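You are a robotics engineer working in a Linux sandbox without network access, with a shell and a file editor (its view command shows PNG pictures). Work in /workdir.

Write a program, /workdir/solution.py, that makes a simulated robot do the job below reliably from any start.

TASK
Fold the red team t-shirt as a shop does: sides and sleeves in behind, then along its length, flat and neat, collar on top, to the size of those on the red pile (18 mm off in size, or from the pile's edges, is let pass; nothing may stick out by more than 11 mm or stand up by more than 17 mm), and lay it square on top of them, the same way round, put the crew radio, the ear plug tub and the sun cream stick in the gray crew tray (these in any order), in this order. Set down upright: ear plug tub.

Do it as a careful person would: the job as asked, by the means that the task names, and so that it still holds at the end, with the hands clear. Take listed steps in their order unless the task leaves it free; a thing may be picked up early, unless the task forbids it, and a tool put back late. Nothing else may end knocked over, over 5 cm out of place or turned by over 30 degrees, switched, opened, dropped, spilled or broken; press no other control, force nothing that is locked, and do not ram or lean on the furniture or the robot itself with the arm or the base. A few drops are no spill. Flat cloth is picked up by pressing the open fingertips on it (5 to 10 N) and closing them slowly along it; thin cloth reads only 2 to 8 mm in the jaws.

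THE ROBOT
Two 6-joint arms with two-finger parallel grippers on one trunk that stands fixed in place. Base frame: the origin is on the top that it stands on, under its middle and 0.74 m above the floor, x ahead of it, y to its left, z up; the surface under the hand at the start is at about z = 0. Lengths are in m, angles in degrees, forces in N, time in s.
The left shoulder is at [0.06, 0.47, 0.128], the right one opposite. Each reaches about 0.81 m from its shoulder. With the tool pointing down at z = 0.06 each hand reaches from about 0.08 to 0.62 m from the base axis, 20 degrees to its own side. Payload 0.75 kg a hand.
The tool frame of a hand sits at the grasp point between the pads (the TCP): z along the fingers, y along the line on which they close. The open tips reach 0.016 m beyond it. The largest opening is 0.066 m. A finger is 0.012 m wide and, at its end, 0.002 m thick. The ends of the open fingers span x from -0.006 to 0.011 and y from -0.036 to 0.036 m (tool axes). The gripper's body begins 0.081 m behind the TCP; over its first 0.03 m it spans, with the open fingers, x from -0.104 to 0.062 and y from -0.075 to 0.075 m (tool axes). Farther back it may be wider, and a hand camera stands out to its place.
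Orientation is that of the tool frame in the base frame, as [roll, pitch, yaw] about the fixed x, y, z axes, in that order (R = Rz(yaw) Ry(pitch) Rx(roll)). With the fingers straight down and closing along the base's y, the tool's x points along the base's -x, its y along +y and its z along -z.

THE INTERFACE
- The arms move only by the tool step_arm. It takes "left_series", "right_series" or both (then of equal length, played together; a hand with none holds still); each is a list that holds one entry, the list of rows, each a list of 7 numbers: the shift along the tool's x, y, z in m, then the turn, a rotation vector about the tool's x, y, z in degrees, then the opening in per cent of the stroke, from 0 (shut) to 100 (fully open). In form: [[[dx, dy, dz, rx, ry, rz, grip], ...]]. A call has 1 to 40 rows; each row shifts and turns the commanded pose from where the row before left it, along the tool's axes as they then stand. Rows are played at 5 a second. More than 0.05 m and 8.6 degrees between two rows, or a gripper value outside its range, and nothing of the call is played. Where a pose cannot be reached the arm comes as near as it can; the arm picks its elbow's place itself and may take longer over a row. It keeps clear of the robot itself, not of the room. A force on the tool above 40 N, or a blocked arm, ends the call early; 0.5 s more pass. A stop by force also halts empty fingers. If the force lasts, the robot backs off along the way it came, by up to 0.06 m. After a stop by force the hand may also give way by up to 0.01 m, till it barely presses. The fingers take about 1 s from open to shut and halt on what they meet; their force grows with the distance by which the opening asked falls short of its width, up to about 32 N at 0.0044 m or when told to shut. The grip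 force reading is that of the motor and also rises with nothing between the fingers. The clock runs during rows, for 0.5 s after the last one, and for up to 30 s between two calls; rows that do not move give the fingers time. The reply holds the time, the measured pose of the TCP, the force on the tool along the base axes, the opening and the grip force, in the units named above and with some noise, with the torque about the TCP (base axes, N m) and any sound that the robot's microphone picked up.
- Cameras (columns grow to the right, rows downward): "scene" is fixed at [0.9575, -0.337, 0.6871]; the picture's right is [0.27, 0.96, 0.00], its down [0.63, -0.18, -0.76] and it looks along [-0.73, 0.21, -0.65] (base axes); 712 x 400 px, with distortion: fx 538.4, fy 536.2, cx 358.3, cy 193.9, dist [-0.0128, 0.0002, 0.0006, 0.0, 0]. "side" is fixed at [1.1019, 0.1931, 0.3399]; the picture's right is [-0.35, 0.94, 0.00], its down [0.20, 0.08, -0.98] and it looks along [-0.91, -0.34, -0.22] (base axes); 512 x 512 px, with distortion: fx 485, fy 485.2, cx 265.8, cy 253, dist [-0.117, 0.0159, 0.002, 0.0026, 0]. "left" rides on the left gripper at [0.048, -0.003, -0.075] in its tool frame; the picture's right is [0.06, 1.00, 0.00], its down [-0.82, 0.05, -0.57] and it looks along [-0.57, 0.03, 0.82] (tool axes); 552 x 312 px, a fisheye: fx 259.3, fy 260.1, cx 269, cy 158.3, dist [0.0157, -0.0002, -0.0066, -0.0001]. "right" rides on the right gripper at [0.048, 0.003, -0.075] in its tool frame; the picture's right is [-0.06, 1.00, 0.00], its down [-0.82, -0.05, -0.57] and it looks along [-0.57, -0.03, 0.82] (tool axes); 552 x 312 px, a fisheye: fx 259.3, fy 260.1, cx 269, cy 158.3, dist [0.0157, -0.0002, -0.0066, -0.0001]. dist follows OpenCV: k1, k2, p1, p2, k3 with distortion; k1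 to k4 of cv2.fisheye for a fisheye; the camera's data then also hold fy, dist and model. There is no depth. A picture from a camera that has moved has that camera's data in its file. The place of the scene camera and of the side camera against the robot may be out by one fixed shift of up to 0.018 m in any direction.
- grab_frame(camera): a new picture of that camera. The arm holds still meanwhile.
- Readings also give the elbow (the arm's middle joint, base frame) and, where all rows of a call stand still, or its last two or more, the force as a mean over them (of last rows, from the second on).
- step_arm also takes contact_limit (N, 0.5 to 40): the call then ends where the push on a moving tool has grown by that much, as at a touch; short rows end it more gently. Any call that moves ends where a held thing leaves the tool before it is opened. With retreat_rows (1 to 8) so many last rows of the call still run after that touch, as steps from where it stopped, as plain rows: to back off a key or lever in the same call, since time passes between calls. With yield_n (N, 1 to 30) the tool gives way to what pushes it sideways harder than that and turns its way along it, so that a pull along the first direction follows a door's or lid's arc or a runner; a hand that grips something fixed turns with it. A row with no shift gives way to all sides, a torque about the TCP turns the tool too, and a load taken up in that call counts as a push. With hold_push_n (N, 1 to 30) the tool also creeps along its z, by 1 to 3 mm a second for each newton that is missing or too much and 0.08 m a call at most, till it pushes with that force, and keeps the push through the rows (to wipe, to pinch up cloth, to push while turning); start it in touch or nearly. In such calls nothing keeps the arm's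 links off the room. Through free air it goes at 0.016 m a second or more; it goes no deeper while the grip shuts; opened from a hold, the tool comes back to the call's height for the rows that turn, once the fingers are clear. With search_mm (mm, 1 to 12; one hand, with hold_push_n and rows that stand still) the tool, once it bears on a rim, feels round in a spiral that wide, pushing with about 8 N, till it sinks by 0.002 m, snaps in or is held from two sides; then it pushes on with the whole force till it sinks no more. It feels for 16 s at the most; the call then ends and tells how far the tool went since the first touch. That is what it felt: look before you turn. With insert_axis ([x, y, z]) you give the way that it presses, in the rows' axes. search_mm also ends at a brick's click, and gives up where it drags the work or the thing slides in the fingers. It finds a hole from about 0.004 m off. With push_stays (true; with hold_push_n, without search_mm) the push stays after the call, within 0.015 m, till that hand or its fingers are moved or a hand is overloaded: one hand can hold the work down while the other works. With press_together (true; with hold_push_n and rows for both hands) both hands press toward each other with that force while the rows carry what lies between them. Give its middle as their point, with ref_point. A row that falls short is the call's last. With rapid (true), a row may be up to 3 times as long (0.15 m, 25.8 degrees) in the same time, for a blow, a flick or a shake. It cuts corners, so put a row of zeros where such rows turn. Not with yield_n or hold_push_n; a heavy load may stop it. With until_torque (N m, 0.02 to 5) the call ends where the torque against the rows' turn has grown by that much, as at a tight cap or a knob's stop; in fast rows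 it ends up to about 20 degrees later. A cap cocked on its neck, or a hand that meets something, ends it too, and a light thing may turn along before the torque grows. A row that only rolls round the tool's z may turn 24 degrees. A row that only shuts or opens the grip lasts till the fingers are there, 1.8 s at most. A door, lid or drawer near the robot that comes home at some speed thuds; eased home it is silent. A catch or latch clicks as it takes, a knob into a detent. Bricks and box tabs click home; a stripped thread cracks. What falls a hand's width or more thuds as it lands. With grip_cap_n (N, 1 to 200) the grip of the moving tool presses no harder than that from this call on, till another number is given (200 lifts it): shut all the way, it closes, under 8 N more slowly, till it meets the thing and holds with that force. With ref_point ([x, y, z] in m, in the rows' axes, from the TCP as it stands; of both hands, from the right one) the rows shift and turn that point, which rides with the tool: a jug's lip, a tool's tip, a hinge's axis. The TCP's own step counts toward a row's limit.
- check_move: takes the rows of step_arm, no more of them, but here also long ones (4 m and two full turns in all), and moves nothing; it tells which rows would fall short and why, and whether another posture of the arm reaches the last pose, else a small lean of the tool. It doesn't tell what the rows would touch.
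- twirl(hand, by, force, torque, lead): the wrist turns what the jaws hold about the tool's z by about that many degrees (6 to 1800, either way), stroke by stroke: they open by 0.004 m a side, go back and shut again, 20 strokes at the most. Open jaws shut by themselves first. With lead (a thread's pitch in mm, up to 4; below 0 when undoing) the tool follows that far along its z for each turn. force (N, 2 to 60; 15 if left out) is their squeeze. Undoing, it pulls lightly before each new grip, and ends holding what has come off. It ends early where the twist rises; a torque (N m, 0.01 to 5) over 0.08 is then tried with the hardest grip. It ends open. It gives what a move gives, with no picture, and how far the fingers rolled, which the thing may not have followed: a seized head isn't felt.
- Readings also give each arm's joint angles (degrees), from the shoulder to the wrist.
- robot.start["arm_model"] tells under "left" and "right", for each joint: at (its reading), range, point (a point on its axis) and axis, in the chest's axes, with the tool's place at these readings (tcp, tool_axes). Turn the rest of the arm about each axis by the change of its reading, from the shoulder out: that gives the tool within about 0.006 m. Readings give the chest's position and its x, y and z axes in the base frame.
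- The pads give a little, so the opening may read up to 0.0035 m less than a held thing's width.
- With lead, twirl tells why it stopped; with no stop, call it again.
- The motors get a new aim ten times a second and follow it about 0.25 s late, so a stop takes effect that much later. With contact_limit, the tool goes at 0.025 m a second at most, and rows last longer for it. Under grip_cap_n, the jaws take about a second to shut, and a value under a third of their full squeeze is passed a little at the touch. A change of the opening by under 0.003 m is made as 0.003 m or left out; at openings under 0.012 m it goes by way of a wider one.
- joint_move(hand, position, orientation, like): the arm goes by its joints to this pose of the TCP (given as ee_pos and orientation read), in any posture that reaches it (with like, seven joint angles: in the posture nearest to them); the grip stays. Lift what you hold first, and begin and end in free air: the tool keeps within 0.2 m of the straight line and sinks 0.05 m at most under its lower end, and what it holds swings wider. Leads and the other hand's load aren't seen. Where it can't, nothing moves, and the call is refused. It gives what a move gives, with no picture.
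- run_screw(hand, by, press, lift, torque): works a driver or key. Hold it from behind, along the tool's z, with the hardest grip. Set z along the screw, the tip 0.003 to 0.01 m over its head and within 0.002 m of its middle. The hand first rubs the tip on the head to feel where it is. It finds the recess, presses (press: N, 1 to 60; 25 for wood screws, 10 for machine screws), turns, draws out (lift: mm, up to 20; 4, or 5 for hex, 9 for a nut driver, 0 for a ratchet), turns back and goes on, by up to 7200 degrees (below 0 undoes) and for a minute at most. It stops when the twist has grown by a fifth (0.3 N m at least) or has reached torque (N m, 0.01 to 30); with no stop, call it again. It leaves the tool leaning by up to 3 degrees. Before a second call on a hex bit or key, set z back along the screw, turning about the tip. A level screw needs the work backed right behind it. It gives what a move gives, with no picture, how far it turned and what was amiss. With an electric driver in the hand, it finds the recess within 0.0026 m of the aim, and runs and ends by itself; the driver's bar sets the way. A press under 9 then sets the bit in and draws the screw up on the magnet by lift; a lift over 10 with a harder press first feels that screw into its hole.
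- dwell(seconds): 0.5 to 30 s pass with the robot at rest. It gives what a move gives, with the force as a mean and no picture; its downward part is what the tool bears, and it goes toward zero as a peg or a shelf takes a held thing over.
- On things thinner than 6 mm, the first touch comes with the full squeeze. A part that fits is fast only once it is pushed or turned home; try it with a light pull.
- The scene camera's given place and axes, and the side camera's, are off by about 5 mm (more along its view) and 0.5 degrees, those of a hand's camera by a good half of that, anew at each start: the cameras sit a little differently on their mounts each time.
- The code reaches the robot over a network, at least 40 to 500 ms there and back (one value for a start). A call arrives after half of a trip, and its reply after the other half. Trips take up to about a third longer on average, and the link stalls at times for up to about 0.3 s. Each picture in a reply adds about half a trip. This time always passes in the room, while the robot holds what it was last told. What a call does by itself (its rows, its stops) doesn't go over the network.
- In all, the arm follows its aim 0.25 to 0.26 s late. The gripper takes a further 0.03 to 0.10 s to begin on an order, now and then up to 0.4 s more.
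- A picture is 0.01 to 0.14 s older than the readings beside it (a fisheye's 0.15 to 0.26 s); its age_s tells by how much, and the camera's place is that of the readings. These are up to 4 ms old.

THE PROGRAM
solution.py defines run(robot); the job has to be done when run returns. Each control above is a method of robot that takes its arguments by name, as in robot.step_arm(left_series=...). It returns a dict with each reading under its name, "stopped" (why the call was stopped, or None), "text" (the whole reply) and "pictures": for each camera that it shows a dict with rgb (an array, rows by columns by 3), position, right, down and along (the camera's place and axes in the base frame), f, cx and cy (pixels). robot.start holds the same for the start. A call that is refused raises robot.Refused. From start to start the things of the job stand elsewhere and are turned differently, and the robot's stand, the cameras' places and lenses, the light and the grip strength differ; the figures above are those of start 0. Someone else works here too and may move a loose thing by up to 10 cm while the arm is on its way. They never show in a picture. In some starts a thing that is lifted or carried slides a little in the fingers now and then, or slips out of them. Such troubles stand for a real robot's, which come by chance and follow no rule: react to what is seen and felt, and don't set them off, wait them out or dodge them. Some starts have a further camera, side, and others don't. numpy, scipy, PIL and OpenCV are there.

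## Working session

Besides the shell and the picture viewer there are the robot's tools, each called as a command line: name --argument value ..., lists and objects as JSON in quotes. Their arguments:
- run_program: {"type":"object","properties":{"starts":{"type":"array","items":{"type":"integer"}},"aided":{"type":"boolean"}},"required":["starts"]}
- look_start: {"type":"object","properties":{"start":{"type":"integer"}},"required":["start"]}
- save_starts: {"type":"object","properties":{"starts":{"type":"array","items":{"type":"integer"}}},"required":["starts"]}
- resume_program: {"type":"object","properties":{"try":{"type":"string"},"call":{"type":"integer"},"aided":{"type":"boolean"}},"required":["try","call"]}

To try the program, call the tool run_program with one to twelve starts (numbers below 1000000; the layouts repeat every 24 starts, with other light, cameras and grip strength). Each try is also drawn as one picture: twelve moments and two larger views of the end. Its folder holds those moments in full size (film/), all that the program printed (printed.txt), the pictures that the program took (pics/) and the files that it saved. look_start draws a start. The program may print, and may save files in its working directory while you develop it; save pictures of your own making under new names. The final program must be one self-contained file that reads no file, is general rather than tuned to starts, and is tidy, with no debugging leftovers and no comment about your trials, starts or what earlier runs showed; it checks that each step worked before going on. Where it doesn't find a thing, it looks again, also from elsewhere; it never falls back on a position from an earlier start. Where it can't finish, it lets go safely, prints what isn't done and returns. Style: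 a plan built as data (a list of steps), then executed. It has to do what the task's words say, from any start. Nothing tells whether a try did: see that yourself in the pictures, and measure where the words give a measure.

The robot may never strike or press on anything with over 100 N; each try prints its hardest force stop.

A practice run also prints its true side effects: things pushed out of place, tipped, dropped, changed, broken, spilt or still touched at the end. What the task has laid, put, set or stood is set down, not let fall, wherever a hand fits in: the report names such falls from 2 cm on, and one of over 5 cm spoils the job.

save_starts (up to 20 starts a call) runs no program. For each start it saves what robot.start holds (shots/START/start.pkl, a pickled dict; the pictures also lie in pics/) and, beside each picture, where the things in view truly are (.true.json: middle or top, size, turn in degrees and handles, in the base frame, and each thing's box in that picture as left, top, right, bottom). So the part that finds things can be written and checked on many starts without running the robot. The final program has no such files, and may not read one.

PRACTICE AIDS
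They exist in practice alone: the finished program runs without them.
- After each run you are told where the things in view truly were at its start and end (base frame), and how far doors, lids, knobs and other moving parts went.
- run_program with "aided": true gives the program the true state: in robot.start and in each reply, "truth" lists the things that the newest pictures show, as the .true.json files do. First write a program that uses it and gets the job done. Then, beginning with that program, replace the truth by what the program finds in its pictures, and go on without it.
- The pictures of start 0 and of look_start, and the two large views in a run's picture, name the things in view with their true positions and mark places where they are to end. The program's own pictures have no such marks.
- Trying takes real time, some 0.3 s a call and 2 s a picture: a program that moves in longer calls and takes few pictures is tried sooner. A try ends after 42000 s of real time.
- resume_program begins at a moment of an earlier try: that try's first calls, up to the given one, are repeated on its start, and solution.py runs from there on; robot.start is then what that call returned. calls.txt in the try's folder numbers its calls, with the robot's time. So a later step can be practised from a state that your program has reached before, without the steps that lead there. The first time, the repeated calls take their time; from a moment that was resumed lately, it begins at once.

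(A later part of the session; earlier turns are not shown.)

```bash
cd /workdir && cat src/70_tray.py
```

```text
# ---------------------------------------------------------------- the things for the tray

# A way in which a thing can rest: the corners of its coloured body and of its white cap, if it has one.
# What is not round from above has its length along u. grip_z is that of the fingertips over its foot.
Shape = namedtuple("Shape", "solids round grip_z")
# The slot is its place in the tray, whose u points away from the robot.
Thing = namedtuple("Thing", "name colour width force slot shapes")
Place = namedtuple("Place", "frame shape")


def rounded_box(half_length, half_width, corner):
    return np.array([(u * (half_length - corner * a), v * (half_width - corner * b))
                     for u, v in ((1, 1), (1, -1), (-1, -1), (-1, 1)) for a, b in ((1, 0), (0, 1))[::u * v]])


def solid(corners, low, high):
    return np.array([(*corner[:2], z) for corner in corners for z in (low, high)])


def capped_cylinder(radius, cap_radius, cap_z, height, grip_z):
    """Its shapes, upright and lying."""
    circle = np.array([heading(angle) for angle in range(0, 360, 15)])
    solids = [solid(radius * circle, 0, cap_z), solid(cap_radius * circle, cap_z, height)]
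    return [Shape(solids, True, grip_z), Shape([s[:, ::-1] + [-height / 2, 0, cap_radius] for s in solids], False, 0.005)]


STICK = Thing("sun cream stick", ORANGE, 0.035, 12, (-0.045, -0.048), capped_cylinder(0.017, 0.018, 0.054, 0.07, 0.022))
TUB = Thing("ear plug tub", BLUE, 0.041, 12, (0.042, -0.044), capped_cylinder(0.0205, 0.021, 0.032, 0.045, 0.012))
RADIO = Thing("crew radio", YELLOW, 0.052, 25, (0, 0.032), [Shape([solid(rounded_box(0.045, 0.026, 0.006), 0.002, 0.027)], False, 0.005)])
THINGS = (STICK, TUB, RADIO)
TRAY_OUTLINE = prism(rounded_box(0.089, 0.089, 0.008), 0.026, 0.03)
TRAY_HEIGHT, TRAY_FLOOR, TRAY_INSIDE = 0.03, 0.004, 0.087
HOVER_Z = 0.095                         # of the fingertips, clear of the tallest thing
BARE_SPOT = Frame(0.34, -0.05, 5)       # where the open shirt lay
TRAY_LOOKS = [(0.26, -0.35, 0.28, 0, -10), (0.40, -0.30, 0.26, 0, 0), (0.30, -0.15, 0.28, 0, -10),
              (0.32, -0.50, 0.28, 0, -10), (0.44, -0.48, 0.24, 80, 0), (0.16, -0.30, 0.26, 0, -10)]


def solids_at(place):
    return [np.c_[place.frame.to_table(points[:, :2]), points[:, 2]] for points in place.shape.solids]


def top_of(place):
    return max(points[:, 2].max() for points in place.shape.solids)


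def silhouette(view, place):
    """How much of each pixel a thing's coloured body would cover, and how much its cap."""
    canvas = np.zeros((*2 * np.array(view.rgb.shape[:2]), 2), np.uint8)
    parts = zip(solids_at(place), ((255, 0), (0, 255)))
    for points, shade in sorted(parts, key=lambda part: -np.linalg.norm(part[0].mean(0) - view.place()[0])):
        cv2.fillConvexPoly(canvas, cv2.convexHull(np.round(32 * view.pixels(points) + 8).astype(np.int32)), shade, shift=4)
    return np.moveaxis(cv2.resize(canvas, view.rgb.shape[1::-1], interpolation=cv2.INTER_AREA), -1, 0) / np.float32(255)


def fit_silhouette(view, patch, shape, yaw):
    """The place at which the shape covers a patch of the picture best, and how well, 1 at best.

    What the patch spans is label or cap. The fingers and other coloured things may hide a part of the shape.
    """
    hull = cv2.convexHull(np.argwhere(patch)[:, ::-1].astype(np.int32))
    spanned = cv2.fillConvexPoly(np.zeros(patch.shape, np.uint8), hull, 1) > 0
    not_body = np.where((view.hsv[..., 2] > 0.2) & (view.hsv[..., 1] < 0.45), 1, 0.15) * ~spanned

    def middle(image):
        return view.on_level(view.rays(ndimage.center_of_mass(image)[::-1]), shape.solids[0][:, 2].mean())[0]

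    spot = target = middle(patch)
    for _ in range(3):
        body, _ = silhouette(view, Place(Frame(*spot, yaw), shape))
        if body.any():
            spot = spot + 0.8 * (target - middle(body))

    def place(x):
        return Place(Frame(*(spot + x[:2] / 200), yaw + (0 if shape.round else 15 * x[2])), shape)

    def misfit(x):
        body, cap = silhouette(view, place(x))
        return -body[spanned].sum() / (spanned.sum() - cap[spanned & ~patch].sum() + np.vdot(body, not_body))

    best = optimize.minimize(misfit, np.zeros(3), method="Nelder-Mead",
                             options={"initial_simplex": np.eye(4, 3), "xatol": 0.05, "fatol": 0.003})
    return place(best.x), -best.fun


def patches_of(view, colour):
    """The small patches of a colour on the right half of the table. Those that lie close together count as one."""
    labels, count = ndimage.label(view.mask(colour))
    spots = {}
    for label in range(1, count + 1):
        points = view.on_level(view.rays(np.argwhere(labels == label)[:, ::-1]), 0.02)
        if np.ptp(points, axis=0).max() < 0.15 and np.linalg.norm(points.mean(0) - [0.3, -0.3]) < 0.45:
            spots[label] = points.mean(0)
    groups = {tuple(label for label in spots if np.linalg.norm(spots[label] - spot) < 0.05) for spot in spots.values()}
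    return [patch for patch in (np.isin(labels, group) for group in groups) if patch.sum() > 50]


def spot_thing(view, thing):
    """Where and how the thing rests in this view, or None."""
    patches, fits = patches_of(view, thing.colour), []
    for shape in thing.shapes:
        yaws = [0] if shape.round else range(0, 180 * len(shape.solids), 60)
        fits += [fit_silhouette(view, patch, shape, yaw) for patch in patches for yaw in yaws]
        if any(match > 0.8 for _, match in fits):
            break

    def merit(fit):
        """A lying thing's body looks much the same either way round; its cap is the bright end."""
        cap = silhouette(view, fit[0])[1]
        return fit[1] + 0.3 * np.vdot(cap, view.hsv[..., 2]) / (cap.sum() + 1)
    return max((fit for fit in fits if fit[1] > 0.45), key=merit, default=[None])[0]


def spot_tray(view, before):
    """The tray's frame in this view, or None. A part of it is enough if that is where it was before."""
    rough, score = match_outline([view], GRAY, TRAY_OUTLINE, range(-45, 45, 5))
    fit = fit_place([view], GRAY, TRAY_OUTLINE, rough)
    if before and fit.seen > 0.35 and off_by(fit.values, before, 0.005, 0.005, 3) < 1:
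        return before
    return fit.values if score > 0.3 and fit.seen > 0.52 else None


def survey(job, sought):
    """Look from one place after another till the tray and the sought thing have been seen."""
    before, job.tray, job.places[sought.name] = job.tray, None, None
    for x, y, z, yaw, lean in TRAY_LOOKS:
        view, = look_from(job.rig, {"right": Pose(np.array([x, y, z]), tool_axes(yaw, lean), STROKE)})
        job.tray = job.tray or spot_tray(view, before)
        for thing in THINGS:
            job.places[thing.name] = spot_thing(view, thing) or job.places.get(thing.name)
        if job.tray and job.places[sought.name]:
            return job.places[sought.name]
    raise Failed(f"the {sought.name if job.tray else 'tray'} is not to be seen")


def in_tray(job, place):
    return np.abs(job.tray.to_own(np.vstack(solids_at(place)))).max() < TRAY_INSIDE


def tipped(thing, place):
    return thing is TUB and not place.shape.round


def footprint(place):
    return points_along(cv2.convexHull(np.vstack(solids_at(place))[:, :2].astype(np.float32))[:, 0], 30)


def obstacles(job, thing):
    """Points round the tray and round each of the other things, with their heights."""
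    others = [job.places[other.name] for other in THINGS if other is not thing and job.places.get(other.name)]
    return ([(points_along(placed(TRAY_OUTLINE, job.tray)[:, :2]), TRAY_HEIGHT)]
            + [(footprint(place), top_of(place) + TRAY_FLOOR) for place in others])


def gap(points, others):
    return np.linalg.norm(points[:, None, :2] - others[:, :2], axis=-1).min()


def free_slot(job, thing):
    """The thing's slot in the tray, or the nearest place with room if something lies in the way."""
    outline = footprint(job.places[thing.name]._replace(frame=Frame(0, 0, 0)))
    covered, around = np.vstack([outline, outline / 2]), np.vstack([points for points, _ in obstacles(job, thing)])

    def merit(slot):
        return min(gap(job.tray.shifted(*slot).to_table(covered), around), 0.008) - np.hypot(*(slot - thing.slot)) / 50
    shifts = np.stack(np.meshgrid(*[np.arange(-0.12, 0.121, 0.006)] * 2), -1).reshape(-1, 2)
    slots = [slot for slot in thing.slot + shifts if np.abs(slot + outline).max() < TRAY_INSIDE]
    return job.tray.shifted(*max(slots, key=merit))


def hand_yaw(job, thing, place):
    """The yaw at which the open fingers have most room round the thing, and the hand reaches it well."""
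    arm, frame = job.rig.arms["right"], place.frame
    if not place.shape.round:
        return (frame.yaw + 70) % 180 - 70

    def merit(yaw):
        fingers = Frame(frame.x, frame.y, yaw).to_table([(0, 0.036), (0, -0.036), (0, 0.052), (0, -0.052)])
        room = min(0.022, *(gap(fingers, points) for points, _ in obstacles(job, thing)))
        return room - arm.lean_to_reach(frame.at(0, 0, 0.04), yaw) / 3000 - abs(yaw - 15) / 3e4
    return max(range(-60, 91, 10), key=merit)


def look_closely(job, thing):
    """Bring the open hand over the thing and see from there where it is; from other sides if a label hides its colour."""
    rig, other_sides = job.rig, [100, -60]
    yaw = hand_yaw(job, thing, job.places[thing.name])
    for _ in range(5):
        expected = job.places[thing.name]
        axes = tool_axes(yaw, rig.arms["right"].lean_to_reach(expected.frame.at(0, 0, 0.04), yaw))
        above = Pose(expected.frame.at(0, 0, HOVER_Z) - 0.035 * heading(yaw), axes, STROKE)
        rig.move({"right": [above._replace(tip=above.tip + 0.03 * UP)]}, speed=TRAVEL)
        place = spot_thing(*look_from(rig, {"right": above}), thing)
        if place:
            job.places[thing.name] = place
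            if np.linalg.norm(place.frame.at(0, 0) - expected.frame.at(0, 0)) < 0.015 and place.shape is expected.shape:
                return place
        elif other_sides:
            yaw = other_sides.pop(0)
        else:
            break
    raise Failed("it is no longer where it was seen")


def check_hold(rig, thing):
    if not -0.007 < rig.width("right") - thing.width < 0.005:
        raise Failed("it is not between the fingers")


def take(rig, thing, grip):
    rig.move({"right": [grip._replace(tip=np.r_[grip.tip[:2], HOVER_Z])]}, speed=0.12)
    rig.move({"right": [grip]}, speed=0.07, rest=1)
    rig.run({"right": [grip._replace(opening=0)] * 3}, grip_cap_n=thing.force)
    check_hold(rig, thing)


def lift(job, thing, height):
    """Lift the gripped thing. If the hand's camera then has it elsewhere, it has slid and is put back."""
    rig, grip = job.rig, job.rig.arms["right"].pose
    before = rig.look("right")
    near = ndimage.binary_dilation(silhouette(before, job.places[thing.name])[0], iterations=12)
    rig.move({"right": [grip._replace(tip=grip.tip + height * UP)]}, speed=0.08)
    was, now = (view.mask(thing.colour) & near for view in (before, rig.look("right")))
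    check_hold(rig, thing)
    if (was & now).sum() < 0.5 * (was | now).sum():
        rig.run(rig.route({"right": [grip]}, speed=0.05), grip_cap_n=thing.force / 3)
        raise Failed("it has slid in the fingers")


def move_thing(job, thing, spot, level):
    """Carry the thing just high enough to a spot, and set it down on that level."""
    rig, place = job.rig, job.places[thing.name]
    yaw, floor = hand_yaw(job, thing, place), TRAY_FLOOR if in_tray(job, place) else 0
    lean = rig.arms["right"].lean_to_reach(place.frame.at(0, 0, 0.04), yaw)

    def grip(frame, z, yaw, opening):
        ahead = 0.002 + 0.012 * np.tan(np.radians(lean))
        return Pose(frame.at(0, 0, z + place.shape.grip_z) + ahead * heading(yaw), tool_axes(yaw, lean), opening)

    way = np.linspace(place.frame.at(0, 0), spot.at(0, 0), 20)
    height = 0.016 + max([TRAY_HEIGHT] + [top for points, top in obstacles(job, thing) if gap(way, points) < thing.width / 2 + 0.014])
    take(rig, thing, grip(place.frame, floor, yaw, STROKE))
    lift(job, thing, height - floor)
    yaw = hand_yaw(job, thing, place._replace(frame=spot))
    rig.move({"right": [grip(spot, height, yaw, 0)]}, speed=0.12, rest=1)
    check_hold(rig, thing)
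    rig.move({"right": [grip(spot, level - 0.002, yaw, 0)]}, speed=0.05, rest=2)


def stand_up(job, thing):
    """Grip the lying thing aslant from the side of its cap, and turn it on its foot."""
    rig, place = job.rig, job.places[thing.name]
    yaw = hand_yaw(job, thing, place)
    first, last = (-40, 50) if heading(yaw) @ heading(place.frame.yaw) > 0 else (50, -40)

    def grip(lean, z, opening):
        axes = tool_axes(yaw, lean)
        return Pose(place.frame.at(0, 0, z) + TIP * axes[:, 2], axes, opening)

    take(rig, thing, grip(first, top_of(place) / 2, STROKE))
    rig.move({"right": [grip(first, 0.045, 0), grip(last, 0.045, 0)]}, speed=0.08, rest=1)
    check_hold(rig, thing)
    rig.move({"right": [grip(last, np.ptp(np.vstack(place.shape.solids)[:, 0]) / 2 - 0.001, 0)]}, speed=0.04, rest=2)


def raise_hand(rig, hand):
    """Open the fingers just enough and go straight up."""
    arm = rig.arms[hand]
    rig.move({hand: [Pose(None, None, max(arm.pose.opening, min(rig.width(hand) + 0.018, STROKE)))]}, rest=2)
    rig.move({hand: [Pose(np.array([*arm.pose.tip[:2], max(arm.pose.tip[2], 0.12)]))]}, speed=0.12)


def put_in_tray(job, thing):
    """Do what the thing still needs, till it is seen in the tray. A tipped tub is first stood up on the bare table."""
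    rig = job.rig

    def done(place):
        return in_tray(job, place) and not tipped(thing, place)

    for _ in range(9):
        if done(survey(job, thing)):
            return
        try:
            place = look_closely(job, thing)
            if done(place):
                return raise_hand(rig, "right")
            if not tipped(thing, place):
                move_thing(job, thing, free_slot(job, thing), TRAY_FLOOR)
            elif off_by(replace(place.frame, yaw=hand_yaw(job, thing, place)), BARE_SPOT, 0.04, 0.04, 22) < 1:
                stand_up(job, thing)
            else:
                move_thing(job, thing, BARE_SPOT, 0)
            raise_hand(rig, "right")
        except Failed as trouble:
            print(f"{thing.name}: {trouble}; trying again")
            raise_hand(rig, "right")
            rig.jump("right", rig.arms["right"].rest_pose)
    raise Failed(f"the {thing.name} does not get to rest in the tray as it should")


def check_tray(job):
    for thing in THINGS:
        put_in_tray(job, thing)
```

```bash
cd /workdir && cat src/00_head.py src/10_geometry.py src/20_arm.py
```

```text
"""Fold the team t-shirt, lay it on the pile and put the crew's things in the tray."""
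import re
from collections import namedtuple
from dataclasses import astuple, dataclass, field, replace
from itertools import takewhile

import cv2
import numpy as np
from scipy import ndimage, optimize
from scipy.spatial.transform import Rotation

HANDS = ("left", "right")
UP = np.array([0.0, 0.0, 1.0])


class Failed(Exception):
    """A step did not work."""


class Blocked(Failed):
    """The robot ended a move early."""


class Moved(Failed):
    """A thing has been moved since it was last seen, so the step has to begin again."""


# ---------------------------------------------------------------- geometry

def turn(vector):
    """Rotation matrix of a rotation vector in degrees."""
    return cv2.Rodrigues(np.radians(np.asarray(vector, float)))[0]


def turn_of(matrix):
    """Rotation vector in degrees of a rotation matrix."""
    return Rotation.from_matrix(matrix).as_rotvec(degrees=True)


def heading(yaw):
    """Level unit vector that points yaw degrees to the left of straight ahead."""
    return np.array([np.cos(np.radians(yaw)), np.sin(np.radians(yaw)), 0.0])


def unit(vector):
    return vector / (np.linalg.norm(vector, axis=-1, keepdims=True) + 1e-12)


def tool_axes(yaw=0.0, lean=0.0, roll=0.0):
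    """Fingers down and the camera facing yaw; the tips lean ahead of it and roll to its left."""
    return turn(UP * yaw) @ turn([roll, 0, 0]) @ turn([0, -lean, 0]) @ np.diag([-1.0, 1.0, -1.0])


@dataclass
class Frame:
    """A place and a direction on the table: u runs along yaw, v to its left."""
    x: float
    y: float
    yaw: float

    def at(self, u, v, z=0.0):
        return np.array([self.x, self.y, z]) + u * heading(self.yaw) + v * heading(self.yaw + 90)

    def shifted(self, u, v=0.0):
        return Frame(*self.at(u, v)[:2], self.yaw)

    def to_table(self, points):
        return np.asarray(points) @ turn(UP * self.yaw)[:2, :2].T + [self.x, self.y]

    def to_own(self, points):
        return (np.asarray(points)[..., :2] - [self.x, self.y]) @ turn(UP * self.yaw)[:2, :2]


def off_by(frame, goal, along, aside, turned):
    """The squares of how far a frame is from a goal, each in units of what may pass."""
    return ((np.r_[goal.to_own(frame.at(0, 0)), frame.yaw - goal.yaw] / [along, aside, turned]) ** 2).sum()


def side_distances(points, polygon):
    """The distance from each point to each side of a polygon."""
    sides = np.roll(polygon, -1, 0) - polygon
    offsets = points[:, None] - polygon[None]
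    along = np.clip((offsets * sides).sum(-1) / ((sides ** 2).sum(-1) + 1e-12), 0, 1)
    return np.linalg.norm(offsets - along[..., None] * sides, axis=-1)


def points_along(polygon, count=100):
    """Evenly spaced points round a polygon."""
    closed = np.vstack([polygon, polygon[:1]])
    way = np.r_[0, np.cumsum(np.linalg.norm(np.diff(closed, axis=0), axis=1))]
    return np.stack([np.interp(np.arange(count) * way[-1] / count, way, column) for column in closed.T], 1)


def robust_fit(residuals_for, start, spread, scales):
    """Gauss-Newton fit with a Cauchy loss, held to start by a prior of the given spread.

    residuals_for(x) pairs up the data at x and returns the residual function for these pairs.
    """
    x, spread = np.array(start, float), np.asarray(spread, float)
    for scale in scales:
        residuals = residuals_for(x)
        r = residuals(x)
        jacobian = np.stack([(residuals(x + step) - r) * 1e3 for step in np.diag(spread * 1e-3)], 1)
        weighted = jacobian.T / (1 + (r / scale) ** 2) / max(scale, 1.0) ** 2
        x -= spread * np.linalg.solve(weighted @ jacobian + np.eye(len(x)), weighted @ r + (x - start) / spread)
    return x, residuals_for(x)(x)


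# ---------------------------------------------------------------- arms

UPPER_ARM, ELBOW_OFFSET, FOREARM, HAND = 0.306, 11.31, 0.300, 0.200
TIP = 0.016                     # fingertips beyond the TCP
STROKE = 0.066
WRIST_REACH = 0.594             # from the shoulder, short of a stretched arm
BASE_CLEARANCE = 0.18           # of the gripper's body from the shoulder's axis
ROW_TIME, ROW_SHIFT, ROW_TURN, ROWS_PER_CALL = 0.2, 0.049, 8.4, 40
TRAVEL = 0.22                   # speed through free air

# Where a hand is to be: the point between the fingertips, the tool's axes, the opening.
Pose = namedtuple("Pose", "tip axes opening", defaults=(None, None, None))
Stop = namedtuple("Stop", "reason rows_left")


class Arm:
    """One arm: its kinematics, the errors of its readings, and the sag and friction of its joints."""

    # Joint offsets (degrees), shift of the base, shift and turn of the camera on its mount.
    ERROR_SPREAD = np.array([0.7, 0.4, 0.5, 2, 2, 4, 0.005, 0.002, 0.002, 0.002, 0.002, 0.002, 0.3, 0.3, 0.3])

    def __init__(self, name):
        self.name = name
        self.side = 1 if name == "left" else -1
        self.shoulder = np.array([0.06, 0.47 * self.side, 0.128])
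        self.rest_pose = Pose(np.array([0.24, 0.36 * self.side, 0.24]), tool_axes(), STROKE)
        self.errors = np.zeros(len(self.ERROR_SPREAD))
        self.aim = None             # the TCP pose that the robot was last told
        self.aim_guessed = True
        self.pose = None            # the true pose that this aim is meant to give
        self.trend = np.zeros(6)    # the way in which each joint last moved, -1 to 1

    def forward(self, q):
        """TCP and tool axes for joint angles in degrees."""
        waist = turn(UP * q[0])
        forearm = waist @ turn([0, q[1] + q[2], 0])
        axes = forearm @ turn(UP * q[3]) @ turn([0, q[4], 0]) @ turn(UP * q[5])
        upper = waist @ turn([0, q[1] + ELBOW_OFFSET, 0])
        return self.shoulder + UPPER_ARM * upper[:, 2] + FOREARM * forearm[:, 2] + HAND * axes[:, 2], axes

    def inverse(self, tcp, axes):
        wrist = tcp - HAND * axes[:, 2] - self.shoulder
        bend = np.arccos(np.clip((wrist @ wrist - UPPER_ARM ** 2 - FOREARM ** 2) / (2 * UPPER_ARM * FOREARM), -1, 1))
        upper = (np.arctan2(np.hypot(*wrist[:2]), wrist[2])
                 - np.arctan2(FOREARM * np.sin(bend), UPPER_ARM + FOREARM * np.cos(bend)))
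        waist, upper, bend = np.degrees([np.arctan2(wrist[1], wrist[0]), upper, bend])
        m = (turn(UP * waist) @ turn([0, upper + bend, 0])).T @ axes
        wrist_angles = np.arctan2(m[1, 2], m[0, 2]), np.arccos(np.clip(m[2, 2], -1, 1)), np.arctan2(m[2, 1], -m[2, 0])
        return np.array([waist, upper - ELBOW_OFFSET, bend + ELBOW_OFFSET, *np.degrees(wrist_angles)])

    def read(self, reply):
        """TCP and tool axes as the motors tell them."""
        return (np.array(reply[self.name + "_ee_pos"]),
                Rotation.from_euler("xyz", reply[self.name + "_orientation"], degrees=True).as_matrix())

    def true_tcp(self, q, errors=None):
        errors = self.errors if errors is None else errors
        tcp, axes = self.forward(q + errors[:6])
        return tcp + errors[6:9], axes

    def true_pose(self, reply):
        tcp, axes = self.true_tcp(self.inverse(*self.read(reply)))
        return Pose(tcp + TIP * axes[:, 2], axes, reply[self.name + "_width"])

    def joints_for(self, pose):
        return self.inverse(pose.tip - TIP * pose.axes[:, 2] - self.errors[6:9], pose.axes) - self.errors[:6]

    def stretch(self, tip, axes):
        return np.linalg.norm(tip - (TIP + HAND) * axes[:, 2] - self.errors[6:9] - self.shoulder)

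    def reaches(self, pose):
        """Whether a pose near the table is within the arm's stretch and clear of its base."""
        body = pose.tip - 0.1 * pose.axes[:, 2] - self.shoulder
        return self.stretch(pose.tip, pose.axes) < WRIST_REACH and np.hypot(*body[:2]) > BASE_CLEARANCE

    def within_reach(self, pose):
        """The pose, tilted about the fingertips just as far as it takes to reach it."""
        axes, outward = pose.axes, unit(pose.tip - self.shoulder)
        for _ in range(360):
            if self.stretch(pose.tip, axes) <= WRIST_REACH:
                return pose._replace(axes=axes)
            axes = turn(0.25 * unit(np.cross(axes[:, 2], outward))) @ axes
        raise Failed(f"the {self.name} hand cannot reach {np.round(pose.tip, 2)}")

    def lean_to_reach(self, tip, yaw):
        """The least lean with which the fingertips get to tip, or else come nearest."""
        return min(range(46), key=lambda lean: max(self.stretch(tip, tool_axes(yaw, lean)), WRIST_REACH - 0.008))

    def aim_for(self, q):
        """The TCP pose to command so that the joints come to rest at q despite sag and friction."""
        upper, forearm = np.sin(np.radians([q[1] + ELBOW_OFFSET, q[1] + q[2]]))
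        direction = self.forward(q)[1][:, 2]
        ahead, aside = direction @ heading(q[0]), direction @ heading(q[0] + 90)
        sag = np.array([0, 0.16 + 0.8 * upper + 0.63 * forearm + 0.18 * ahead, 0.28 * forearm + 0.2 * ahead,
                        -0.45 * aside * forearm, 0, 0])
        friction = np.array([0.07, 0.12 + 0.5 * abs(sag[1]), 0.28 + 0.3 * abs(sag[2]), 0.13, 0.18, 0.14])
        return self.forward(q - sag + friction * self.trend)

    def row_to(self, pose, rapid):
        """The step_arm row that leads to pose; the arm's state is carried on to it."""
        q = self.joints_for(pose)
        self.trend = np.clip(self.trend + (q - self.joints_for(self.pose)) / 0.1, -1, 1)
        tcp, axes = self.aim_for(q)
        shift, rotation = self.aim[1].T @ (tcp - self.aim[0]), turn_of(self.aim[1].T @ axes)
        for part, limit in ((shift, ROW_SHIFT), (rotation, ROW_TURN)):
            part *= min(1.0, limit * (3 if rapid else 1) / (np.linalg.norm(part) + 1e-12))
        self.aim, self.pose = (self.aim[0] + self.aim[1] @ shift, self.aim[1] @ turn(rotation)), pose
        return [float(value) for value in (*shift, *rotation, np.clip(100 * pose.opening / STROKE, 0, 100))]


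def between(a, b, share):
    return Pose(a.tip + share * (b.tip - a.tip), a.axes @ turn(share * turn_of(a.axes.T @ b.axes)), b.opening)


class Rig:
    """The robot, moved by true fingertip poses in the base frame."""

    def __init__(self, robot):
        self.robot = robot
        self.reply = robot.start
        self.arms = {name: Arm(name) for name in HANDS}
        self.scene_errors = np.zeros(6)
        for arm in self.arms.values():
            self.resume_from_reading(arm)

    def resume_from_reading(self, arm):
        opening = arm.pose.opening if arm.pose else self.width(arm.name)
        arm.trend, arm.pose = np.zeros(6), arm.true_pose(self.reply)._replace(opening=opening)
        arm.aim, arm.aim_guessed = arm.aim_for(arm.inverse(*arm.read(self.reply))), True

    def where(self, hand):
        return self.arms[hand].true_pose(self.reply)

    def width(self, hand):
        return self.reply[hand + "_width"]

    def jump(self, hand, pose):
        """Go through free air by the joints, which also makes the commanded pose known exactly."""
        arm = self.arms[hand]
        joints = arm.joints_for(pose)
        tcp, axes = arm.forward(joints)
        angles = Rotation.from_matrix(axes).as_euler("xyz", degrees=True)
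        try:
            self.reply = self.robot.joint_move(hand=hand, position=tcp.tolist(), orientation=angles.tolist(),
                                               like=np.insert(joints, 2, 0).tolist())
        except self.robot.Refused:
            return self.move({hand: [pose._replace(opening=None)]}, speed=TRAVEL)
        arm.aim, arm.aim_guessed, arm.trend = (tcp, axes), False, np.zeros(6)
        arm.pose = pose._replace(opening=arm.pose.opening)
        if self.reply["stopped"]:
            self.resume_from_reading(arm)
            raise Failed(f"the {hand} arm was stopped: {self.reply['stopped']}")

    def route(self, ways, speed=0.15, turn_speed=35.0, rest=0, start=None):
        """One pose a row for each hand, straight from way point to way point, the hands in step.

        What a way point leaves out stays as it was.
        """
        rows = {hand: [start[hand][-1] if start else self.arms[hand].pose] for hand in ways}
        for points in zip(*ways.values()):
            legs = {hand: (rows[hand][-1], Pose(*(old if new is None else new
                                                  for old, new in zip(rows[hand][-1], point))))
                    for hand, point in zip(ways, points)}
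            seconds = max(max(np.linalg.norm(b.tip - a.tip) / speed,
                              np.linalg.norm(turn_of(a.axes.T @ b.axes)) / turn_speed) for a, b in legs.values())
            count = max(1, int(np.ceil(seconds / ROW_TIME - 0.01)))
            for hand, (a, b) in legs.items():
                rows[hand] += [between(a, b, (i + 1) / count) for i in range(count)]
        return {hand: (start[hand] if start else []) + poses[1:] + poses[-1:] * rest for hand, poses in rows.items()}

    def play(self, rows, **options):
        """Play one pose a row. Returns the Stop if the robot ends early."""
        rows = {hand: [self.arms[hand].within_reach(pose) for pose in poses] for hand, poses in rows.items()}
        for first in range(0, len(next(iter(rows.values()))), ROWS_PER_CALL):
            series = {hand + "_series": [[self.arms[hand].row_to(pose, options.get("rapid"))
                                          for pose in poses[first:first + ROWS_PER_CALL]]] for hand, poses in rows.items()}
            self.reply = self.robot.step_arm(**series, **options)
            reason = self.reply["stopped"] or ("out of reach" if "out of reach" in self.reply["text"] else None)
            if reason:
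                for hand in rows:
                    self.resume_from_reading(self.arms[hand])
                row = re.search(r"row (\d+)", reason)
                played = first + max(1, int(row[1]) - 1 if row else 0)
                return Stop(reason, {hand: poses[played:] for hand, poses in rows.items()})
        return None

    def run(self, rows, **options):
        stop = self.play(rows, **options)
        if stop:
            raise Blocked(f"the move ended early: {stop.reason}")

    def move(self, ways, **pace):
        self.run(self.route(ways, **pace))

    def park(self, hands=HANDS):
        self.move({hand: [self.arms[hand].rest_pose] for hand in hands}, speed=TRAVEL)
        for hand in hands:
            if self.arms[hand].aim_guessed:
                self.jump(hand, self.arms[hand].rest_pose)

    def look(self, camera):
        picture = self.robot.grab_frame(camera=camera)["pictures"][camera]
        return View(self, camera, picture)
```

```bash
cd /workdir && cat src/30_vision.py src/40_calibrate.py src/80_plan.py src/90_run.py
```

```text
# ---------------------------------------------------------------- pictures

Colour = namedtuple("Colour", "hue hue_spread saturation value dark_channel contrast")
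RED = Colour(-3, 13, (0.36, 1), (0.15, 2), 1, 1.25)
ORANGE = Colour(18, 7, (0.5, 1), (0.25, 2), 2, 1.7)
YELLOW = Colour(49, 10, (0.45, 1), (0.3, 2), 2, 1.3)
BLUE = Colour(225, 25, (0.33, 1), (0.16, 2), 0, 1.7)
GRAY = Colour(222, 45, (0.04, 0.25), (0.22, 0.8), 1, 1.15)


class View:
    """A picture with its camera, whose place is corrected by what is known of the errors."""

    def __init__(self, rig, camera, picture):
        self.rig, self.camera, self.picture = rig, camera, picture
        rgb = cv2.GaussianBlur(picture["rgb"].astype(np.float32), (0, 0), 0.8)
        self.rgb = rgb / np.median(rgb[rgb.min(-1) >= np.percentile(rgb.min(-1), 85)], 0)   # the table is white
        self.hsv = cv2.cvtColor(self.rgb, cv2.COLOR_RGB2HSV)
        self.given = (np.asarray(picture["position"], float),
                      np.column_stack([picture["right"], picture["down"], picture["along"]]))
        if camera in HANDS:
            arm = rig.arms[camera]
            tcp, axes = arm.read(rig.reply)
            self.joints = arm.inverse(tcp, axes)
            self.given = axes.T @ (self.given[0] - tcp), axes.T @ self.given[1]
        self.focal = np.array([picture["f"], picture.get("fy", picture["f"])])
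        self.centre = np.array([picture["cx"], picture["cy"]])
        self.lens = np.asarray(picture.get("dist", np.zeros(5)), float)
        self.fisheye = picture.get("model") == "fisheye"

    def place(self, errors=None):
        """The camera's true position and axes."""
        position, axes = self.given
        if self.camera not in HANDS:
            errors = self.rig.scene_errors if errors is None else errors
            return position + errors[:3], axes @ turn(errors[3:])
        arm = self.rig.arms[self.camera]
        errors = arm.errors if errors is None else errors
        tcp, tool = arm.true_tcp(self.joints, errors)
        return tcp + tool @ (position + errors[9:12]), tool @ turn(errors[12:15]) @ axes

    def rays(self, pixels):
        """Unit rays through pixels, in the camera's axes."""
        flat = (np.asarray(pixels, float).reshape(-1, 2) - self.centre) / self.focal
        if not len(flat):
            return np.zeros((0, 3))
        if not self.fisheye:
            flat = cv2.undistortPoints(flat[:, None], np.eye(3), self.lens)[:, 0]
            return unit(np.c_[flat, np.ones(len(flat))])
        angle = radius = np.linalg.norm(flat, axis=1)
        for _ in range(6):
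            angle = radius / np.polyval([*self.lens[3::-1], 1], angle ** 2)
        return np.c_[unit(flat) * np.sin(angle)[:, None], np.cos(angle)]

    def pixels(self, points):
        """Pixels of points in the base frame; far outside the picture for those behind the camera."""
        position, axes = self.place()
        own = (np.asarray(points, float) - position) @ axes
        angle = np.arctan2(np.linalg.norm(own[..., :2], axis=-1), own[..., 2])[..., None]
        if self.fisheye:
            flat = unit(own[..., :2]) * angle * np.polyval([*self.lens[3::-1], 1], angle ** 2)
        else:
            k1, k2, p1, p2, k3 = self.lens
            a, b = np.moveaxis(own[..., :2] / np.maximum(own[..., 2:], 1e-3), -1, 0)
            r2 = a * a + b * b
            gain = np.polyval([k3, k2, k1, 1], r2)
            flat = np.stack([a * gain + 2 * p1 * a * b + p2 * (r2 + 2 * a * a),
                             b * gain + 2 * p2 * a * b + p1 * (r2 + 2 * b * b)], -1)
        return np.where(angle < (1.3 if self.fisheye else 0.85), flat * self.focal + self.centre, -1e4)

    def on_level(self, rays, z, errors=None):
        """Where rays meet the level z."""
        position, axes = self.place(errors)
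        rays = rays @ axes.T
        return position[:2] + rays[:, :2] * ((z - position[2]) / np.minimum(rays[:, 2], -0.02))[:, None]

    def sample(self, image, points):
        """Values of an image of this view at points of the base frame; 0 outside it."""
        pixels = self.pixels(points).astype(np.float32)
        return cv2.remap(image.astype(np.float32), pixels[..., 0], pixels[..., 1], cv2.INTER_LINEAR)

    def pale(self):
        return (self.hsv[..., 1] < 0.2) & (self.hsv[..., 2] > 0.45)

    def mask(self, colour):
        """Where the picture has this colour, with what the colour encloses."""
        hue, saturation, value = np.moveaxis(self.hsv, -1, 0)
        inside = np.abs((hue - colour.hue + 180) % 360 - 180) < colour.hue_spread
        for level, (low, high) in ((saturation, colour.saturation), (value, colour.value)):
            inside &= (low <= level) & (level <= high)
        return ndimage.binary_fill_holes(ndimage.binary_opening(inside))

    def edge(self, colour):
        """Pixels, to a fraction, where a colour ends against something paler, and their outward ways."""
        mask = self.mask(colour)
        contours = cv2.findContours(mask.astype(np.uint8), cv2.RETR_EXTERNAL, cv2.CHAIN_APPROX_NONE)[0]
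        pixels = np.vstack([np.zeros((0, 2), int)] + [c[:, 0] for c in contours if len(c) > 30])
        slope = np.gradient(cv2.GaussianBlur(mask.astype(np.float32), (0, 0), 2.0))
        outward = -unit(np.stack(slope[::-1], -1)[pixels[:, 1], pixels[:, 0]])
        steps = np.arange(-5, 6.01, 0.25)
        across = pixels[:, None] + steps[:, None] * outward[:, None]
        light = ndimage.map_coordinates(self.rgb[..., colour.dark_channel], [across[..., 1], across[..., 0]], order=1)
        inside, outside = light[:, :8], light[:, -10:]
        clear = ((outside.mean(1) > np.maximum(0.33, colour.contrast * inside.mean(1))) & (inside.min(1) > 0)
                 & (outside.min(1) > 0.8 * outside.mean(1)))
        rise = np.gradient(light, axis=1)
        rise = np.maximum(rise - 0.5 * rise.max(1, keepdims=True), 0)
        return (pixels + outward * ((rise * steps).sum(1) / (rise.sum(1) + 1e-9))[:, None])[clear], outward[clear]


def look_from(rig, poses):
    """Bring the hands to these poses and take a picture with each."""
    rig.move({hand: [pose] for hand, pose in poses.items()}, speed=TRAVEL, rest=2)
    return [rig.look(hand) for hand in poses]


# ---------------------------------------------------------------- outlines
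# An outline has one row for each corner, clockwise as seen from above:
# its place, and the lowest and highest level at which the thing is that wide.

Fit = namedtuple("Fit", "values misfit seen")


def prism(corners, low, high):
    return np.c_[corners, np.broadcast_to([low, high], (len(corners), 2))]


def placed(outline, frame):
    return np.c_[frame.to_table(outline[:, :2]), outline[:, 2:]]


def match_outline(views, colour, outline, yaws, taken=()):
    """The rough place of a large thing and how well it matches there, 1 at best.

    It is not sought inside the outlines that other things have taken.
    """
    step, corner, half = 0.005, np.array([-0.5, -1.2]), 110
    x, y = np.meshgrid(corner[0] + step * np.arange(360), corner[1] + step * np.arange(480), indexing="ij")
    grid = np.stack([x, y, np.full_like(x, outline[:, 3].mean())], -1)
    evidence = np.clip(sum(view.sample(np.where(view.mask(colour), 1, -1 * view.pale()), grid) for view in views), -1, 1)

    def filled(image, cells, value):
        return cv2.fillPoly(image, [np.round(cells[:, ::-1]).astype(np.int32)], value)

    for other in taken:
        filled(evidence, (other[:, :2] - corner) / step, -1)
    matches = []
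    for yaw in yaws:
        inside = filled(np.zeros((2 * half, 2 * half), np.float32), placed(outline, Frame(0, 0, yaw))[:, :2] / step + half, 1)
        template = 2 * inside - cv2.dilate(inside, np.ones((9, 9), np.uint8))
        scores = cv2.matchTemplate(evidence, template, cv2.TM_CCORR) / np.abs(template).sum()
        cell = np.array(np.unravel_index(scores.argmax(), scores.shape))
        matches.append((Frame(*(corner + step * (cell + half)), yaw), scores.max()))
    return max(matches, key=lambda match: match[1])


def fit_outline(views, colour, outline_for, start, spread):
    """Fit the values of outline_for to where the colour ends in the views.

    Also gives the median misfit in mm and the share of the outline that is seen where it should be.
    """
    level, edges = outline_for(start)[:, 2:].mean(), []
    for view in views:
        pixels, outward = view.edge(colour)
        rays = view.rays(pixels)
        points = view.on_level(rays, level)
        outward = unit(view.on_level(view.rays(pixels + outward), level) - points)
        keep = rays @ view.place()[1][2] < -0.5
        edges.append((view, rays[keep], points[keep], outward[keep]))

    def normals(outline):
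        return unit(np.roll(outline, -1, 0) - outline)[:, 1::-1] * [-1, 1]

    def pairs_at(values):
        outline = outline_for(values)
        levels = np.minimum(outline, np.roll(outline, -1, 0))[:, 2:]
        sides, crossings = [], []
        for view, rays, points, outward in edges:
            distances = side_distances(points, outline[:, :2]) + (outward @ normals(outline[:, :2]).T < 0.7)
            keep, side = distances.min(1) < 0.035, distances.argmin(1)
            sides.append(side[keep])
            crossings.append(np.stack([view.on_level(rays[keep], z) for z in levels[side[keep]].T], 1))
        return np.concatenate(sides), np.concatenate(crossings)

    def residuals_for(values):
        side, crossings = pairs_at(values)

        def residuals(values):
            corners = outline_for(values)[:, :2]
            return 1000 * ((crossings - corners[side, None]) * normals(corners)[side, None]).sum(-1).min(1)
        return residuals

    values, misfit = robust_fit(residuals_for, start, spread, [20, 20, 14, 10, 7, 5, 4, 3, 2, 2, 1.5, 1.5])
    close = pairs_at(values)[1][np.abs(misfit) < 4].reshape(-1, 2)
    if len(close) < 20:
        return Fit(values, np.inf, 0.0)
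    gaps = np.linalg.norm(points_along(outline_for(values)[:, :2])[:, None] - close, axis=-1).min(1)
    return Fit(values, np.median(np.abs(misfit)), np.mean(gaps < 0.006))


def fit_place(views, colour, outline, guess):
    """Fit a rigid outline. The fit's values are its frame."""
    fit = fit_outline(views, colour, lambda values: placed(outline, Frame(*values)), astuple(guess), [0.03, 0.03, 20])
    return fit._replace(values=Frame(*fit.values))


# ---------------------------------------------------------------- the shirt as it lies

# One half of the shirt's pattern: u from the collar's tips to the hem, v across.
HALF_PATTERN = np.array([(0.0175, 0), (0.0155, 0.0241), (0.0088, 0.0469), (0, 0.0573), (0.0125, 0.0705),
                         (0.0503, 0.1688), (0.1198, 0.2854), (0.2239, 0.2199), (0.2067, 0.182), (0.5036, 0.182)])
SHIRT_LENGTH, BODY_HALF_WIDTH = HALF_PATTERN[-1]
SLEEVE_HALF_WIDTH = HALF_PATTERN[:, 1].max()
SHOULDER_U = 0.025
CLOTH_Z = 0.003
FOLD_HEIGHT = 0.016


@dataclass
class Shirt:
    """The shirt on a level, with its frame between the collar's tips.

    edges holds for each side that is folded in (1 left, -1 right) how far its fold lies
    from the frame's axis at the shoulder, half way down and at the far end.
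    """
    frame: Frame
    length: float = SHIRT_LENGTH
    edges: dict = field(default_factory=dict)
    skew: float = 0.0
    level: float = 0.0

    def stations(self):
        return np.linspace(SHOULDER_U, self.length, 3)

    def edge(self, side, u):
        return np.interp(u, self.stations(), self.edges[side])

    def own_outline(self):
        doubled = self.length < 0.75 * SHIRT_LENGTH
        halves = []
        for side in (1, -1):
            half = prism(HALF_PATTERN, CLOTH_Z, CLOTH_Z)
            if side in self.edges:
                top = FOLD_HEIGHT * (2 if doubled else 1) - 0.006
                half = np.vstack([half[:5], prism(np.c_[self.stations(), self.edges[side]], 0.006, top)])
            half[-1, 0] = self.length + side * self.skew
            halves.append(half * [1, side, 1, 1] + [0, 0, self.level, self.level])
        return np.vstack([halves[0], halves[1][:0:-1]])

    def outline(self):
        return placed(self.own_outline(), self.frame)

    def values(self):
        return np.concatenate([astuple(self.frame), [self.length, self.skew], *self.edges.values()])

    def with_values(self, values):
        return replace(self, frame=Frame(*values[:3]), length=values[3], skew=values[4],
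                       edges=dict(zip(self.edges, values[5:].reshape(-1, 3))))

    def centred(self):
        """The same shirt with its axis midway between two side folds."""
        if len(self.edges) < 2:
            return self
        line = np.polyfit(self.stations(), (self.edges[1] - self.edges[-1]) / 2, 1)
        frame = Frame(*self.frame.at(0, line[1])[:2], self.frame.yaw + np.degrees(line[0]))
        edges = {side: edge - side * np.polyval(line, self.stations()) for side, edge in self.edges.items()}
        return replace(self, frame=frame, edges=edges, skew=self.skew + line[0] * self.edges[1][-1])


def fit_shirt(views, guess):
    """Fit the place and the folds of a shirt. The fit's values are that shirt."""
    spread = [0.02, 0.02, 4, 0.02, 0.004] + [0.008] * 3 * len(guess.edges)
    fit = fit_outline(views, RED, lambda values: guess.with_values(values).outline(), guess.values(), spread)
    return fit._replace(values=guess.with_values(fit.values).centred())


def find_shirt(job, expected):
    """Look at the shirt from both sides, and from elsewhere if need be, and note how it lies."""
    rig, views = job.rig, []
    for shift, height, yaw in ((0, 0.22, 90), (-0.08, 0.26, 50), (0.06, 0.18, 100)):
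        poses = {}
        for hand, arm in rig.arms.items():
            v = 0.06 + (expected.edges[arm.side][1] if arm.side in expected.edges else BODY_HALF_WIDTH)
            poses[hand] = Pose(expected.frame.at(expected.length / 2 + shift, arm.side * v, height),
                               tool_axes(expected.frame.yaw - arm.side * yaw, 8), STROKE)
        views += look_from(rig, poses)
        fit = fit_shirt(views, expected)
        if fit.seen < 0.6:
            yaws = expected.frame.yaw + np.arange(-20, 21, 4)
            frame, _ = match_outline(views, RED, expected.own_outline(), yaws, [placed(PILE_OUTLINE, job.pile)])
            fit = fit_shirt(views, replace(expected, frame=frame))
        if fit.seen >= 0.6:
            job.shirt = fit.values
            return job.shirt
    raise Failed("the shirt does not have the outline that it should have")


# ---------------------------------------------------------------- calibration on the open shirt

# Looks for the left hand, mirrored for the right: u, v, height, yaw, lean, roll.
SEARCH_LOOKS = [(0.20, 0.18, 0.24, -20, -10, 0), (0.34, 0.24, 0.26, -60, -5, 0), (0.20, 0.36, 0.28, 0, -10, 0)]
CALIBRATION_LOOKS = [(0.10, 0.14, 0.22, 0, -15, 0), (0.16, 0.20, 0.13, 35, 0, 0), (0.05, 0.06, 0.08, 0, 0, 0),
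                     (0.16, 0.16, 0.12, -40, 0, 22), (0.26, 0.20, 0.17, -85, 0, 0), (0.36, 0.22, 0.10, -110, 10, 0),
                     (0.38, 0.16, 0.09, -20, 15, -20), (0.30, 0.14, 0.18, 10, 5, 0)]


def look_with_each_hand(rig, frame, looks):
    views = []
    for hand, arm in rig.arms.items():
        for u, v, z, yaw, lean, roll in looks:
            axes = tool_axes(frame.yaw + yaw * arm.side, lean, roll * arm.side)
            views += look_from(rig, {hand: Pose(frame.at(u, v * arm.side, z), axes, STROKE)})
        rig.park([hand])
    return views


def calibrate(rig, views, rough):
    """Fit the open shirt's frame and the errors of both arms and the scene camera to the shirt's outline."""
    count, pattern = len(Arm.ERROR_SPREAD), Shirt(rough).own_outline()[:, :2]
    share = {"left": slice(3, 3 + count), "right": slice(3 + count, 3 + 2 * count), "scene": slice(3 + 2 * count, None)}
    edges = [(view, view.rays(view.edge(RED)[0][::4])) for view in views]

    def residuals_for(x):
        pairs = []
        for view, rays in edges:
            errors = x[share[view.camera]]
            distances = side_distances(Frame(*x[:3]).to_own(view.on_level(rays, CLOTH_Z, errors)), pattern)
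            keep = (distances.min(1) < 0.04) & (rays @ view.place(errors)[1][2] < -0.35)
            pairs.append((view, rays[keep], distances.argmin(1)[keep]))

        def residuals(x):
            corners = np.c_[Frame(*x[:3]).to_table(pattern), np.full(len(pattern), CLOTH_Z)]
            out = []
            for view, rays, side in pairs:
                position, axes = view.place(x[share[view.camera]])
                planes = unit(np.cross(corners - position, np.roll(corners, -1, 0) - position)) @ axes
                out.append((rays * planes[side]).sum(1) * view.focal[0])
            return np.concatenate(out)
        return residuals

    spread = np.r_[0.05, 0.05, 5, Arm.ERROR_SPREAD, Arm.ERROR_SPREAD, [0.012] * 3, [0.5] * 3]
    start = np.r_[astuple(rough), np.zeros(len(spread) - 3)]
    x, misfit = robust_fit(residuals_for, start, spread, [16, 16, 12, 8, 8, 6, 4, 4, 3, 2, 2, 1.5, 1, 1, 0.7, 0.7, 0.7])
    if len(misfit) < 400 or np.median(np.abs(misfit)) > 0.5:
        return None
    rig.scene_errors = x[share["scene"]]
    for arm in rig.arms.values():
        joints = arm.joints_for(arm.pose)
        arm.errors = x[share[arm.name]]
        tcp, axes = arm.true_tcp(joints)
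        arm.pose = Pose(tcp + TIP * axes[:, 2], axes, arm.pose.opening)
    return Frame(*x[:3])


def find_open_shirt(job):
    rig, base = job.rig, Frame(0, 0, 0)
    for hand, arm in rig.arms.items():
        rig.jump(hand, arm.rest_pose)
    for look in SEARCH_LOOKS:
        views = [rig.look("scene")] + look_with_each_hand(rig, base, [look])
        rough, score = match_outline(views, RED, Shirt(base).own_outline(), range(-30, 31, 3))
        frame = score > 0.5 and calibrate(rig, views + look_with_each_hand(rig, rough, CALIBRATION_LOOKS), rough)
        if frame:
            job.shirt = Shirt(frame)
            return
    raise Failed("no open shirt is to be seen")


# ---------------------------------------------------------------- the plan

@dataclass
class Job:
    """The robot and what has been seen of the things."""
    rig: Rig
    shirt: Shirt = None
    pile: Frame = None
    pile_home: Frame = None
    push_lift: float = 0.0          # of the fingertips, after they have caught on the table
    push_extra: float = 0.0         # added to the next push, after one that did not move the pile
    tray: Frame = None
    places: dict = field(default_factory=dict)


Step = namedtuple("Step", "name what action arguments needs")

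PLAN = [
    Step("shirt", "find the open shirt", find_open_shirt, (), None),
    Step("pile", "find the pile", note_pile, (), "shirt"),
    Step("right", "fold the right side and sleeve in behind", fold_side, (-1,), "pile"),
    Step("left", "fold the left side and sleeve in behind", fold_side, (1,), "right"),
    Step("length", "fold the shirt along its length", fold_length, (), "left"),
    Step("fetch", "bring the pile within reach of both hands", fetch_pile, (), "length"),
    Step("lay", "lay the shirt square on the pile", lay_on_pile, (), "fetch"),
    Step("smooth", "smooth the shirt flat and square on the pile", smooth_shirt, (), "lay"),
    Step("return", "push the pile back to its place", return_pile, (), "length"),
    Step("stick", "put the sun cream stick in the tray", put_in_tray, (STICK,), "shirt"),
    Step("tub", "stand the ear plug tub in the tray", put_in_tray, (TUB,), "shirt"),
    Step("radio", "put the crew radio in the tray", put_in_tray, (RADIO,), "shirt"),
    Step("tray", "see that all three are in the tray", check_tray, (), "shirt"),
]


def let_go(rig):
    """Lower what the hands hold, open them and bring them clear."""
    for hand, arm in rig.arms.items():
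        try:
            if arm.pose.opening == 0 and rig.width(hand) >= CLOTH_IN_JAWS:
                rig.play(rig.route({hand: [Pose(arm.pose.tip * [1, 1, 0] + 0.01 * UP)]}, speed=0.05), contact_limit=12)
            raise_hand(rig, hand)
            rig.jump(hand, arm.rest_pose)
        except (Failed, rig.robot.Refused) as trouble:
            print(f"The {hand} hand could not be brought clear: {trouble}")


def perform(job, step, tries=3):
    try:
        step.action(job, *step.arguments)
    except Moved:
        if tries == 1:
            raise
        perform(job, step, tries - 1)


def run(robot):
    job, done = Job(Rig(robot)), {None}
    for step in PLAN:
        if step.needs not in done:
            print(f"Not done: {step.what}")
            continue
        try:
            perform(job, step)
            done.add(step.name)
        except (Failed, robot.Refused) as trouble:
            print(f"Not done: {step.what} ({trouble})")
            let_go(job.rig)
```

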